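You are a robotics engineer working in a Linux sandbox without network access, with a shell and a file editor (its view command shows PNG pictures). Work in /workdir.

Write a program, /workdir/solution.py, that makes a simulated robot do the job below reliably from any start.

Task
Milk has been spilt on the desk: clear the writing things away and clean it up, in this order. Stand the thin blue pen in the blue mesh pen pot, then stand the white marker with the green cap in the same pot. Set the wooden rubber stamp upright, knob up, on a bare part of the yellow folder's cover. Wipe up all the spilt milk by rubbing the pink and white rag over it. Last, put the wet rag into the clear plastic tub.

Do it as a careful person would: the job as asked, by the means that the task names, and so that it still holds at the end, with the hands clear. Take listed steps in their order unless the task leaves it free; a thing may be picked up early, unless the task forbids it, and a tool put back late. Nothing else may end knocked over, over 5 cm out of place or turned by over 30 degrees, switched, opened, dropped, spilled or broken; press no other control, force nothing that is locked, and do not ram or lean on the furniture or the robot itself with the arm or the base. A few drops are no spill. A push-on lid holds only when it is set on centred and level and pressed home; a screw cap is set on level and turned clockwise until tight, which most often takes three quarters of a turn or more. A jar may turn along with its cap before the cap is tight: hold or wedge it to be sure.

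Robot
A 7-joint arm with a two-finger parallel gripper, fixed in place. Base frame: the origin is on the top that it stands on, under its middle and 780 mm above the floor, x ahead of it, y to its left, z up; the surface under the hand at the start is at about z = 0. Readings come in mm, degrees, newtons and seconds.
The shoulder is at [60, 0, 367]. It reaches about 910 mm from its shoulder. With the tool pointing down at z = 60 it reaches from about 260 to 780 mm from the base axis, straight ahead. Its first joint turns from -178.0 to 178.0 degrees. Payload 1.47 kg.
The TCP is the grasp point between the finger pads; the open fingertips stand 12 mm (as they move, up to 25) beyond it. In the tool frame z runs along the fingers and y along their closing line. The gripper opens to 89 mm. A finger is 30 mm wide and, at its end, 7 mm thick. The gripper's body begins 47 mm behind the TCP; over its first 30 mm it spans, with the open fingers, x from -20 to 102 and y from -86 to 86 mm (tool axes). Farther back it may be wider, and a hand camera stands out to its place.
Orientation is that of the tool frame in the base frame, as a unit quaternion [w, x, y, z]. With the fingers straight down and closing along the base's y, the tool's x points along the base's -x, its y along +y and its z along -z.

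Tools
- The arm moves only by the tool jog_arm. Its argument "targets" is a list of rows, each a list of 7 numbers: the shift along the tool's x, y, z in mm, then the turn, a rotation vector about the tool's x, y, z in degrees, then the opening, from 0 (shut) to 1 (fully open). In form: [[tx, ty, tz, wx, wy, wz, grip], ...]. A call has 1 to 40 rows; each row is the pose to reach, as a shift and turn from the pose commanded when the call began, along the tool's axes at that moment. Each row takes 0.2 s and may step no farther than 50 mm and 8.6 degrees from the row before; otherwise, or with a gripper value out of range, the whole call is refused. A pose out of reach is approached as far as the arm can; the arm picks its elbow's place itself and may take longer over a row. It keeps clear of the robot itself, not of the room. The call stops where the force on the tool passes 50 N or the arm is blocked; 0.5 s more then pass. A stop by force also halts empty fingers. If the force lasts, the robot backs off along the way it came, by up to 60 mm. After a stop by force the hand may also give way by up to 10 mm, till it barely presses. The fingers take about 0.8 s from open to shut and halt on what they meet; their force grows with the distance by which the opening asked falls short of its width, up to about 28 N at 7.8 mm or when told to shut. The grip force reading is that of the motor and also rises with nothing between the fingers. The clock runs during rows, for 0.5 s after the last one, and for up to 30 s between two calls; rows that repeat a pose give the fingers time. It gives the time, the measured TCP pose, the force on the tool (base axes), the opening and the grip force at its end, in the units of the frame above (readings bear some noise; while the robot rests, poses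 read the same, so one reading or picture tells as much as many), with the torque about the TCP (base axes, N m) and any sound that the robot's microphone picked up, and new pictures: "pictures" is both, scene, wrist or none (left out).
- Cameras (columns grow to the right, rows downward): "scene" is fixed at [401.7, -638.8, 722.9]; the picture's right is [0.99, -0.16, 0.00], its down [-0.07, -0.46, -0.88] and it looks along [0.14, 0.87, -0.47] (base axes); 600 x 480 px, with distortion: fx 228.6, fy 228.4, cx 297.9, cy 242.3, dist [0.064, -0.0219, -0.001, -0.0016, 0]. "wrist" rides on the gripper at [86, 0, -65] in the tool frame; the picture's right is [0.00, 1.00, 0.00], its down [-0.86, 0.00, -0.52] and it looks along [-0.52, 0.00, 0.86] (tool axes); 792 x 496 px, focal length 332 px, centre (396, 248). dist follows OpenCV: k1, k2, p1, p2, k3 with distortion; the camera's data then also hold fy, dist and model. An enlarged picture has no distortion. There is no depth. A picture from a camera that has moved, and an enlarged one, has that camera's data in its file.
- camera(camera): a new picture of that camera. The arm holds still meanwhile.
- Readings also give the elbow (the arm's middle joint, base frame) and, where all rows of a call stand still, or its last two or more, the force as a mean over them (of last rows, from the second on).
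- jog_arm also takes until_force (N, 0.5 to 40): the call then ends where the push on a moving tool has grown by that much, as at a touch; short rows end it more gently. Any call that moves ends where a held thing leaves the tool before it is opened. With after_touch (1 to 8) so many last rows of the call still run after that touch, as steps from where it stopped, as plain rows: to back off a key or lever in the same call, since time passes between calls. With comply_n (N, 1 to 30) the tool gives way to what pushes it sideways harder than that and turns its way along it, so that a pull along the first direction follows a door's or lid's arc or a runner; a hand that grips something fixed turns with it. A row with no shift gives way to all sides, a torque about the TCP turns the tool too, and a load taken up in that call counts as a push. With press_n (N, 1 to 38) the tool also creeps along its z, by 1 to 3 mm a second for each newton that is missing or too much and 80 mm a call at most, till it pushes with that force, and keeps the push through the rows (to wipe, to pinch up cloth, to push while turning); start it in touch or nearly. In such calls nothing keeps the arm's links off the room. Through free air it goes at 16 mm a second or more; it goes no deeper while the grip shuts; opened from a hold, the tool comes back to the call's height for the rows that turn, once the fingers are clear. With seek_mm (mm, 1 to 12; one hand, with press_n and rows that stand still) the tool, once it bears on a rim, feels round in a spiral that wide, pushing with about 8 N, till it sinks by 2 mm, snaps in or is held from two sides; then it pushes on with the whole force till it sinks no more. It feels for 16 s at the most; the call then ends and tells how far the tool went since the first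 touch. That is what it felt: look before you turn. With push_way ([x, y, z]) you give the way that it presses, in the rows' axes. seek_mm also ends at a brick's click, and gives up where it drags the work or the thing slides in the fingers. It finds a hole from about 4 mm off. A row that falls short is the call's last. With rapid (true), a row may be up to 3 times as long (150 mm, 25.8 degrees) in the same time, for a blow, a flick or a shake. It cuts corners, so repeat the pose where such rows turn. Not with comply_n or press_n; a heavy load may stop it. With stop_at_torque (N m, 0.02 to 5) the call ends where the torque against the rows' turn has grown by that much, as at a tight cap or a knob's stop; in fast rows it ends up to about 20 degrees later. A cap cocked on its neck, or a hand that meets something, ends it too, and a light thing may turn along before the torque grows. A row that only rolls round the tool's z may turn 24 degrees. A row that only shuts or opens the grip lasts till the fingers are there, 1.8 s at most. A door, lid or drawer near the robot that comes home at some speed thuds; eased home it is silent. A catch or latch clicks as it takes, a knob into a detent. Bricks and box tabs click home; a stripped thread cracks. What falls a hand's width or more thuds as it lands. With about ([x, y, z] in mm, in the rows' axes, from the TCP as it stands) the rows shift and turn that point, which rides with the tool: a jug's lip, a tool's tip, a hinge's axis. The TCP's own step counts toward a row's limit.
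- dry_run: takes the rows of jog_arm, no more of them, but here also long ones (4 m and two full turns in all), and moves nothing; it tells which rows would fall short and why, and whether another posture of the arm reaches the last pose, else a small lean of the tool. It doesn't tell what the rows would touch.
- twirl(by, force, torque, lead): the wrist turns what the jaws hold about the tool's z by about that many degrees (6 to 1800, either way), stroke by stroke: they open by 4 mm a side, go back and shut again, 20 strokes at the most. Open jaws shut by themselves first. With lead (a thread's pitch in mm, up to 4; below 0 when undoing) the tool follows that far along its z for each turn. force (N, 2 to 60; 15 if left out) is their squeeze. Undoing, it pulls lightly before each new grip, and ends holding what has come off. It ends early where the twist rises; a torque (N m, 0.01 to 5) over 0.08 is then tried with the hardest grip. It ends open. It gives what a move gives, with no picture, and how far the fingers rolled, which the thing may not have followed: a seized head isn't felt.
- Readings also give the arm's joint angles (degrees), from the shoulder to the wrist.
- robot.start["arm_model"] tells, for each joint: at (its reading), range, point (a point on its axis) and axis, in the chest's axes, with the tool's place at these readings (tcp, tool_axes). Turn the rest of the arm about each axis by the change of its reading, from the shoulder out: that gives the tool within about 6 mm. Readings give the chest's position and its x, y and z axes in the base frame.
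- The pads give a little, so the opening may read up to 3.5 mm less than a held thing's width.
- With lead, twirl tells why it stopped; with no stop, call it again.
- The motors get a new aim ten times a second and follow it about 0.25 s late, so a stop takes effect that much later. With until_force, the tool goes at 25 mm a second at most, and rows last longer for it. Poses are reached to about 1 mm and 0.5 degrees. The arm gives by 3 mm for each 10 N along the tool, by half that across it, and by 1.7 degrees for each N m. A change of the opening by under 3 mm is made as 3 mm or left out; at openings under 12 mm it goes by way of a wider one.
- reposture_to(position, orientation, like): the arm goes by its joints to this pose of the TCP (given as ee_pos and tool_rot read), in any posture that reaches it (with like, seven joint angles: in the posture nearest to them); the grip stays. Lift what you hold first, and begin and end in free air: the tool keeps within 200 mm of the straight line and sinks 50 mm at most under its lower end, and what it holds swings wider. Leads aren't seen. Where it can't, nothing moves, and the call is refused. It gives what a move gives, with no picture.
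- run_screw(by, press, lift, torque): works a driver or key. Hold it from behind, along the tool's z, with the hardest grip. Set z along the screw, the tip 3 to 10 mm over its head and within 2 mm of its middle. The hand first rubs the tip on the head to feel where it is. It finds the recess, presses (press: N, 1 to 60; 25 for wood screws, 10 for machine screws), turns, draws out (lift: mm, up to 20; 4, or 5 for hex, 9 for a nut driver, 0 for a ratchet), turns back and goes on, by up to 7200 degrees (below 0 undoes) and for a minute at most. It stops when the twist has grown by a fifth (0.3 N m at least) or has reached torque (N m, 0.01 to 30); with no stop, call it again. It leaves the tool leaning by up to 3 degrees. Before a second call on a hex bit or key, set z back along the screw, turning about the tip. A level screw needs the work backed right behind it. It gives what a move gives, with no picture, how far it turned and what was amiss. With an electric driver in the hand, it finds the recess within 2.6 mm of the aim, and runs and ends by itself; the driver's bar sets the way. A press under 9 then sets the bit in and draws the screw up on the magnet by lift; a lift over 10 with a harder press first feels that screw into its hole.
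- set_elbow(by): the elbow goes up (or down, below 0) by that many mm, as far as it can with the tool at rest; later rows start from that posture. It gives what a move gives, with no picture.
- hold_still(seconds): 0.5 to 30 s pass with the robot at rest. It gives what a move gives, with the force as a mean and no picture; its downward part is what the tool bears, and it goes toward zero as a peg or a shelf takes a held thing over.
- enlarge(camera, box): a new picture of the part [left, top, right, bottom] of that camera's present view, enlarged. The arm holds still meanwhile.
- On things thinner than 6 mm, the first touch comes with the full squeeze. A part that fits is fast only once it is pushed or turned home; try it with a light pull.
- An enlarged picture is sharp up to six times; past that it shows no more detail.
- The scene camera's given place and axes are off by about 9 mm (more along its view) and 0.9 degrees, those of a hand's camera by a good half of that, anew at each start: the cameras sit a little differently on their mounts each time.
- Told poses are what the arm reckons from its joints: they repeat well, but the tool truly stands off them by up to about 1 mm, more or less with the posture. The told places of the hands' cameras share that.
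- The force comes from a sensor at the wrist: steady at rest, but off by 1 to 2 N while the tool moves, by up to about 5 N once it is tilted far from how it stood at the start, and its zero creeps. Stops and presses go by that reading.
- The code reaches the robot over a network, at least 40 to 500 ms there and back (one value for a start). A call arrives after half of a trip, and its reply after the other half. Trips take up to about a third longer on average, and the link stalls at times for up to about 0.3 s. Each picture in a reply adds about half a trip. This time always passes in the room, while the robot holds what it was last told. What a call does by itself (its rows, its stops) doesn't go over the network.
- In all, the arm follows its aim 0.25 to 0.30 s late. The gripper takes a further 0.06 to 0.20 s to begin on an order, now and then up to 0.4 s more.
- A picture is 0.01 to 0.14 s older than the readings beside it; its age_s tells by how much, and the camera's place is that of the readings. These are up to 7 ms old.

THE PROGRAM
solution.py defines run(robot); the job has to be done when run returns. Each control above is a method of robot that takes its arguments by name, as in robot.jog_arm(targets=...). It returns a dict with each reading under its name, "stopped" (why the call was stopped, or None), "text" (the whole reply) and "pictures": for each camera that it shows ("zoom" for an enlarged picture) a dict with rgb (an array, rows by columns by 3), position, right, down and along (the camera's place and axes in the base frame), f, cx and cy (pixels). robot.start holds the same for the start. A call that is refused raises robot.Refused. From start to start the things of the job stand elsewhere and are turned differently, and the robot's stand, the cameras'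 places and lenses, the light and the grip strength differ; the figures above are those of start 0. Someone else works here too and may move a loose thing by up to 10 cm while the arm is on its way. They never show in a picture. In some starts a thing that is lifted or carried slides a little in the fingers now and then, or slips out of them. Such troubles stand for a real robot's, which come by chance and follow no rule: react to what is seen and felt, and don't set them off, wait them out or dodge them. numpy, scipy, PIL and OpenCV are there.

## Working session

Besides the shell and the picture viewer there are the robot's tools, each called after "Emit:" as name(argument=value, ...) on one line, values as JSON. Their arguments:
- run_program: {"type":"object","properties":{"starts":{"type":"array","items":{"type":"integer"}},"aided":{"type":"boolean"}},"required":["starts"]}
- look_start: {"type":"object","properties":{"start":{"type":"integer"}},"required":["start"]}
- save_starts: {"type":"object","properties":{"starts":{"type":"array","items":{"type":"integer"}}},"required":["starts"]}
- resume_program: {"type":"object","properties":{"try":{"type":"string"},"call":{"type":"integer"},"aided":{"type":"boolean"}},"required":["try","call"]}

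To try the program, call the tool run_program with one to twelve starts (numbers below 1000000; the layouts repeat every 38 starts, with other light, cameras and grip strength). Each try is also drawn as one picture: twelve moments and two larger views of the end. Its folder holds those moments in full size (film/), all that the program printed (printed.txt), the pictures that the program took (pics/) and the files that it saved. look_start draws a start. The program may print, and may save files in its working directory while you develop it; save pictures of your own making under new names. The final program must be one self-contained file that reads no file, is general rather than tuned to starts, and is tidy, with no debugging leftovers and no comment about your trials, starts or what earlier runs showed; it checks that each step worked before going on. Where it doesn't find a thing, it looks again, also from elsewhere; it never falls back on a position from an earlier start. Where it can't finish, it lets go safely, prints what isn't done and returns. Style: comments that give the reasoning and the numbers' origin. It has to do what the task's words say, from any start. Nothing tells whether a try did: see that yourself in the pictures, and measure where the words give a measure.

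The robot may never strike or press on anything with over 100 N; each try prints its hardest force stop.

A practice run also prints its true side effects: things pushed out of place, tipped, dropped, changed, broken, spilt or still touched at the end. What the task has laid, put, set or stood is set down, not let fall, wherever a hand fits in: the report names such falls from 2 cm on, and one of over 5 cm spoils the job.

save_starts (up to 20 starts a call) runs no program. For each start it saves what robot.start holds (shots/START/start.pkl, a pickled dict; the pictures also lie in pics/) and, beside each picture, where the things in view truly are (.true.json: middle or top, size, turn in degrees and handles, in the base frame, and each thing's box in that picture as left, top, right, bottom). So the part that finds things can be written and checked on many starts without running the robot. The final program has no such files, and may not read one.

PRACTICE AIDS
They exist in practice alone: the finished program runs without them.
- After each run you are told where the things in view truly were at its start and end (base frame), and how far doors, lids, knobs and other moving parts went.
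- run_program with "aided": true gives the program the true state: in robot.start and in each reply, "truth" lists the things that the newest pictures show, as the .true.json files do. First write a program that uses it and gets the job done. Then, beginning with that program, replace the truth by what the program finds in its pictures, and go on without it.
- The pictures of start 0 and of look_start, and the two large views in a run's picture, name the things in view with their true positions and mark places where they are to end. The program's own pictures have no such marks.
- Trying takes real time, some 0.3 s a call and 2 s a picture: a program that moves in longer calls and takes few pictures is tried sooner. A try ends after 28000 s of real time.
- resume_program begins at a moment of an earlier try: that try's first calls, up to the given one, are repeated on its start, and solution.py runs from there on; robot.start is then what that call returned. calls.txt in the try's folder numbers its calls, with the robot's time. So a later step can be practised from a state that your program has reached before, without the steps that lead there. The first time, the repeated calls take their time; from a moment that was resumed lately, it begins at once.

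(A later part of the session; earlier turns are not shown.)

View /workdir/tmp/a.png

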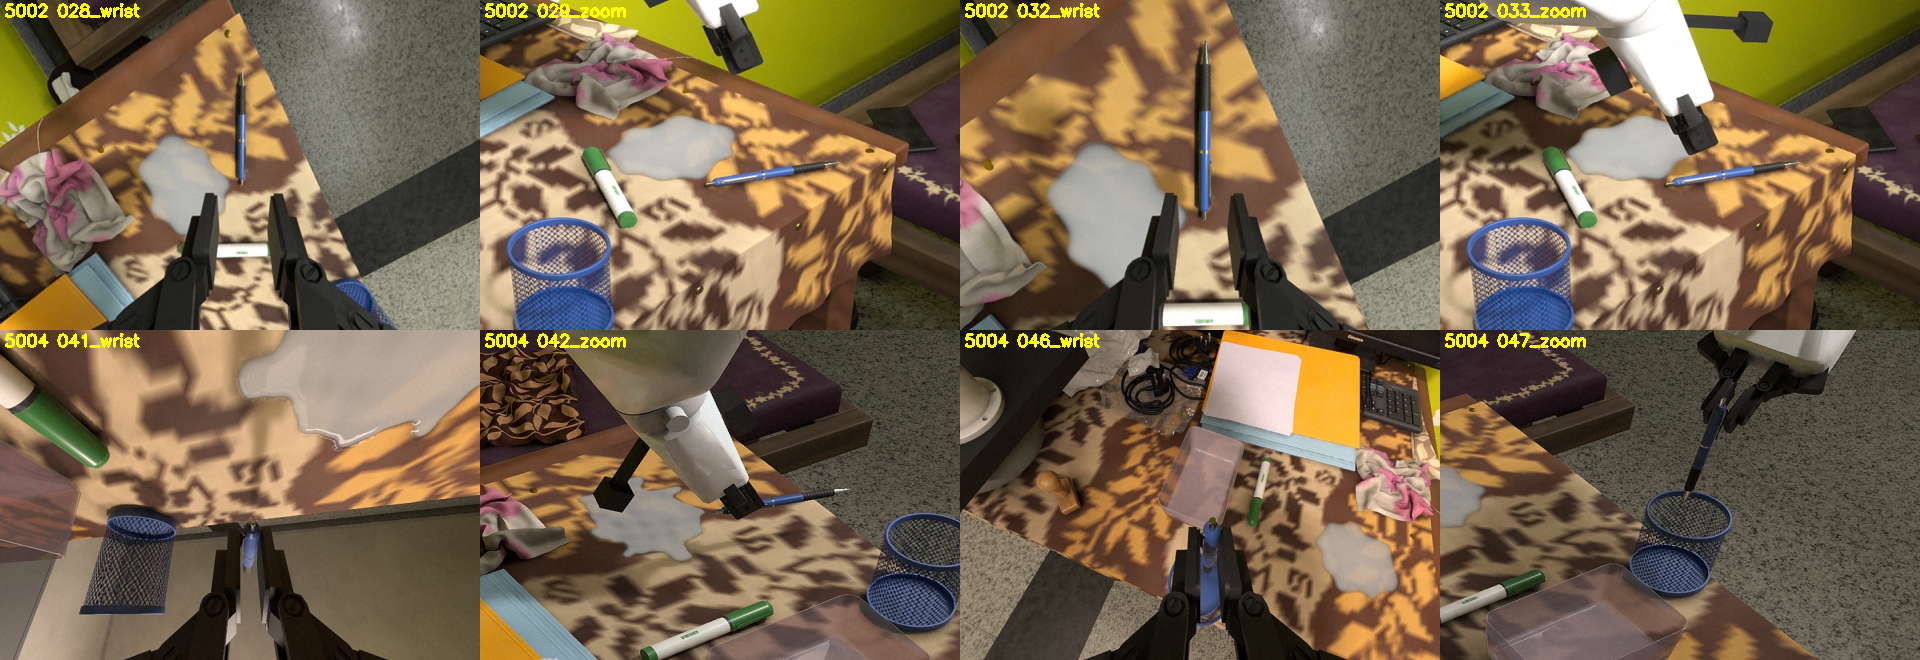

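Emit:
run_program(starts=[5002,5004])

```text
start 5002: the program ran to its end; ended at 616 s after 381 calls; force stops 0; side effects: none; picture: runs/029_start5002/film.png
truly, at the start (base frame, mm): pen middle [827.0, -62.0, 5.0], turned -30.0 degrees; pen pot middle [526.0, -84.0, 49.0], turned 28.0 degrees; marker pen middle [698.0, 37.0, 9.0], turned 62.0 degrees; rubber stamp middle [340.0, -50.0, 39.0], turned 23.0 degrees; yellow folder middle [603.0, 370.0, 25.0], turned 6.0 degrees; pink rag middle [867.0, 219.0, 8.0], its own corners [[801.0, 137.0, 1.0], [923.0, 185.0, 1.0], [942.0, 296.0, 5.0], [790.0, 297.0, 1.0]], 46% lying open; clear tub middle [302.0, 61.0, 30.0], turned -86.0 degrees; near lead plug middle [317.0, 259.0, 20.0], turned 125.0 degrees; near power lead middle [296.0, 236.0, 6.0]; crumpled plastic bag middle [312.0, 246.0, 4.0], its own corners [[209.0, 159.0, 7.0], [398.0, 169.0, 0.0], [416.0, 330.0, 1.0], [216.0, 328.0, 0.0]], 80% lying open; near video lead plug middle [369.0, 337.0, 8.0], turned -98.0 degrees; near lead connector middle [282.0, 304.0, 9.0], turned -84.0 degrees; video lead middle [496.0, 307.0, 4.0]; small bubble wrap scrap middle [255.0, 315.0, 18.0], its own corners [[240.0, 261.0, 10.0], [308.0, 296.0, 29.0], [269.0, 368.0, 7.0], [202.0, 331.0, 3.0]], 95% lying open; far lead connector middle [401.0, 349.0, 9.0], turned -92.0 degrees; top paper sheet middle [535.0, 339.0, 26.0], its own corners [[449.0, 224.0, 14.0], [644.0, 244.0, 16.0], [622.0, 454.0, 37.0], [427.0, 433.0, 35.0]], 100% lying open
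truly, at the end (base frame, mm): pen middle [514.0, -106.0, 73.0], turned 57.0 degrees; pen pot middle [526.0, -84.0, 49.0], turned 29.0 degrees; marker pen middle [514.0, -83.0, 67.0], turned 179.0 degrees; rubber stamp middle [702.0, 314.0, 62.0], turned 123.0 degrees; yellow folder middle [603.0, 370.0, 25.0], turned 6.0 degrees; pink rag middle [289.0, 76.0, 26.0], its own corners [[258.0, 54.0, 21.0], [259.0, 46.0, 6.0], [308.0, 77.0, 7.0], [273.0, 89.0, 5.0]], 12% lying open; clear tub middle [302.0, 61.0, 30.0], turned -86.0 degrees; near power lead middle [296.0, 236.0, 6.0]; crumpled plastic bag middle [312.0, 246.0, 4.0], its own corners [[209.0, 159.0, 7.0], [398.0, 169.0, 0.0], [416.0, 330.0, 1.0], [216.0, 328.0, 0.0]], 80% lying open; near lead plug middle [317.0, 259.0, 20.0], turned 125.0 degrees; near lead connector middle [282.0, 304.0, 9.0], turned -84.0 degrees; small bubble wrap scrap middle [255.0, 315.0, 18.0], its own corners [[240.0, 261.0, 10.0], [308.0, 296.0, 29.0], [269.0, 368.0, 7.0], [202.0, 331.0, 3.0]], 95% lying open; near video lead plug middle [369.0, 337.0, 8.0], turned -98.0 degrees; video lead middle [496.0, 307.0, 4.0]
truly, parts that move: computer power button slides from 0 (shut) to 2 (open) mm: -0 at the start, -0 to -0 on the way, -0 at the end; lower blue folder cover turns from 0 (shut) to 178 (open) degrees: -0 at the start, -0 to -0 on the way, -0 at the end; upper blue folder cover turns from 0 (shut) to 178 (open) degrees: -0 at the start, -0 to -0 on the way, -0 at the end; yellow folder cover turns from 0 (shut) to 178 (open) degrees: -0 at the start, -0 to -0 on the way, -0 at the end; left key slides from 0 (shut) to 3 (open) mm: -0 at the start, -0 to -0 on the way, -0 at the end; right ctrl key slides from 0 (shut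) to 3 (open) mm: -0 at the start, -0 to -0 on the way, 0 at the end; right key slides from 0 (shut) to 3 (open) mm: -0 at the start, -0 to -0 on the way, -0 at the end; number pad zero key slides from 0 (shut) to 3 (open) mm: -0 at the start, -0 to -0 on the way, -0 at the end
Trying again: there is no way to carry the marker
Trying again: there is no way to carry the rag
Trying again: the tub is nowhere to be seen
The job is done.

start 5004: the program ran to its end; ended at 427 s after 290 calls; force stops 0; side effects: none; picture: runs/029_start5004/film.png
truly, at the start (base frame, mm): pen middle [646.0, -43.0, 5.0], turned -105.0 degrees; pen pot middle [500.0, -88.0, 49.0], turned 136.0 degrees; marker pen middle [557.0, 101.0, 9.0], turned -90.0 degrees; rubber stamp middle [220.0, -38.0, 39.0], turned -39.0 degrees; yellow folder middle [553.0, 370.0, 25.0], turned 6.0 degrees; pink rag middle [817.0, 219.0, 8.0], its own corners [[751.0, 137.0, 1.0], [873.0, 185.0, 1.0], [892.0, 296.0, 5.0], [740.0, 297.0, 1.0]], 46% lying open; clear tub middle [450.0, 70.0, 30.0], turned 0.0 degrees; video lead middle [446.0, 307.0, 4.0]; top paper sheet middle [485.0, 339.0, 26.0], its own corners [[399.0, 224.0, 14.0], [594.0, 244.0, 16.0], [572.0, 454.0, 37.0], [377.0, 433.0, 35.0]], 100% lying open; bottom paper sheet middle [487.0, 338.0, 25.0], its own corners [[396.0, 226.0, 14.0], [592.0, 239.0, 15.0], [578.0, 450.0, 36.0], [382.0, 436.0, 35.0]], 100% lying open; middle paper sheet middle [485.0, 340.0, 26.0], its own corners [[402.0, 222.0, 14.0], [596.0, 248.0, 17.0], [567.0, 458.0, 37.0], [373.0, 431.0, 35.0]], 100% lying open; near lead plug middle [267.0, 259.0, 20.0], turned 125.0 degrees; lower blue folder cover middle [562.0, 324.0, 16.0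], turned to -0.0 degrees (shut 0.0, open 178.0); lower blue folder middle [563.0, 323.0, 14.0], turned 4.0 degrees; upper blue folder cover middle [555.0, 339.0, 21.0], turned to -0.0 degrees (shut 0.0, open 178.0); crumpled plastic bag middle [262.0, 246.0, 4.0], its own corners [[159.0, 159.0, 7.0], [348.0, 169.0, 0.0], [366.0, 330.0, 1.0], [166.0, 328.0, 0.0]], 80% lying open
truly, at the end (base frame, mm): pen middle [494.0, -64.0, 73.0], turned -78.0 degrees; pen pot middle [500.0, -88.0, 49.0], turned 136.0 degrees; marker pen middle [488.0, -91.0, 69.0], turned -172.0 degrees; rubber stamp middle [679.0, 321.0, 62.0], turned -169.0 degrees; yellow folder middle [553.0, 370.0, 25.0], turned 6.0 degrees; pink rag middle [457.0, 58.0, 22.0], its own corners [[474.0, 54.0, 24.0], [455.0, 63.0, 6.0], [460.0, 63.0, 5.0], [405.0, 30.0, 5.0]], 14% lying open; clear tub middle [450.0, 70.0, 30.0], turned 0.0 degrees; near lead plug middle [267.0, 259.0, 20.0], turned 125.0 degrees; near power lead middle [246.0, 236.0, 6.0]; crumpled plastic bag middle [262.0, 246.0, 4.0], its own corners [[159.0, 159.0, 7.0], [348.0, 169.0, 0.0], [366.0, 330.0, 1.0], [166.0, 328.0, 0.0]], 80% lying open; video lead middle [446.0, 307.0, 4.0]; near lead connector middle [232.0, 304.0, 9.0], turned -84.0 degrees; near video lead plug middle [319.0, 337.0, 8.0], turned -98.0 degrees; top paper sheet middle [486.0, 339.0, 26.0], its own corners [[399.0, 224.0, 14.0], [594.0, 244.0, 16.0], [572.0, 454.0, 37.0], [377.0, 433.0, 36.0]], 100% lying open; bottom paper sheet middle [487.0, 338.0, 25.0], its own corners [[396.0, 226.0, 14.0], [592.0, 239.0, 15.0], [578.0, 450.0, 36.0], [382.0, 436.0, 35.0]], 100% lying open; middle paper sheet middle [485.0, 340.0, 26.0], its own corners [[402.0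, 222.0, 14.0], [596.0, 248.0, 17.0], [567.0, 458.0, 37.0], [373.0, 431.0, 35.0]], 100% lying open
truly, parts that move: lower blue folder cover turns from 0 (shut) to 178 (open) degrees: -0 at the start, -0 to -0 on the way, -0 at the end; upper blue folder cover turns from 0 (shut) to 178 (open) degrees: -0 at the start, -0 to -0 on the way, -0 at the end; computer power button slides from 0 (shut) to 2 (open) mm: -0 at the start, -0 to -0 on the way, -0 at the end; yellow folder cover turns from 0 (shut) to 178 (open) degrees: -0 at the start, -0 to -0 on the way, -0 at the end; left key slides from 0 (shut) to 3 (open) mm: -0 at the start, -0 to -0 on the way, -0 at the end; down key slides from 0 (shut) to 3 (open) mm: -0 at the start, -0 to -0 on the way, -0 at the end; right key slides from 0 (shut) to 3 (open) mm: -0 at the start, -0 to -0 on the way, -0 at the end; number pad zero key slides from 0 (shut) to 3 (open) mm: -0 at the start, -0 to -0 on the way, -0 at the end
Trying again: the pen isn't in the fingers
The job is done.
```

```bash
cd /workdir
timeout 550 python dev/endcheck.py '029_*'
```

```text
(no output)
```

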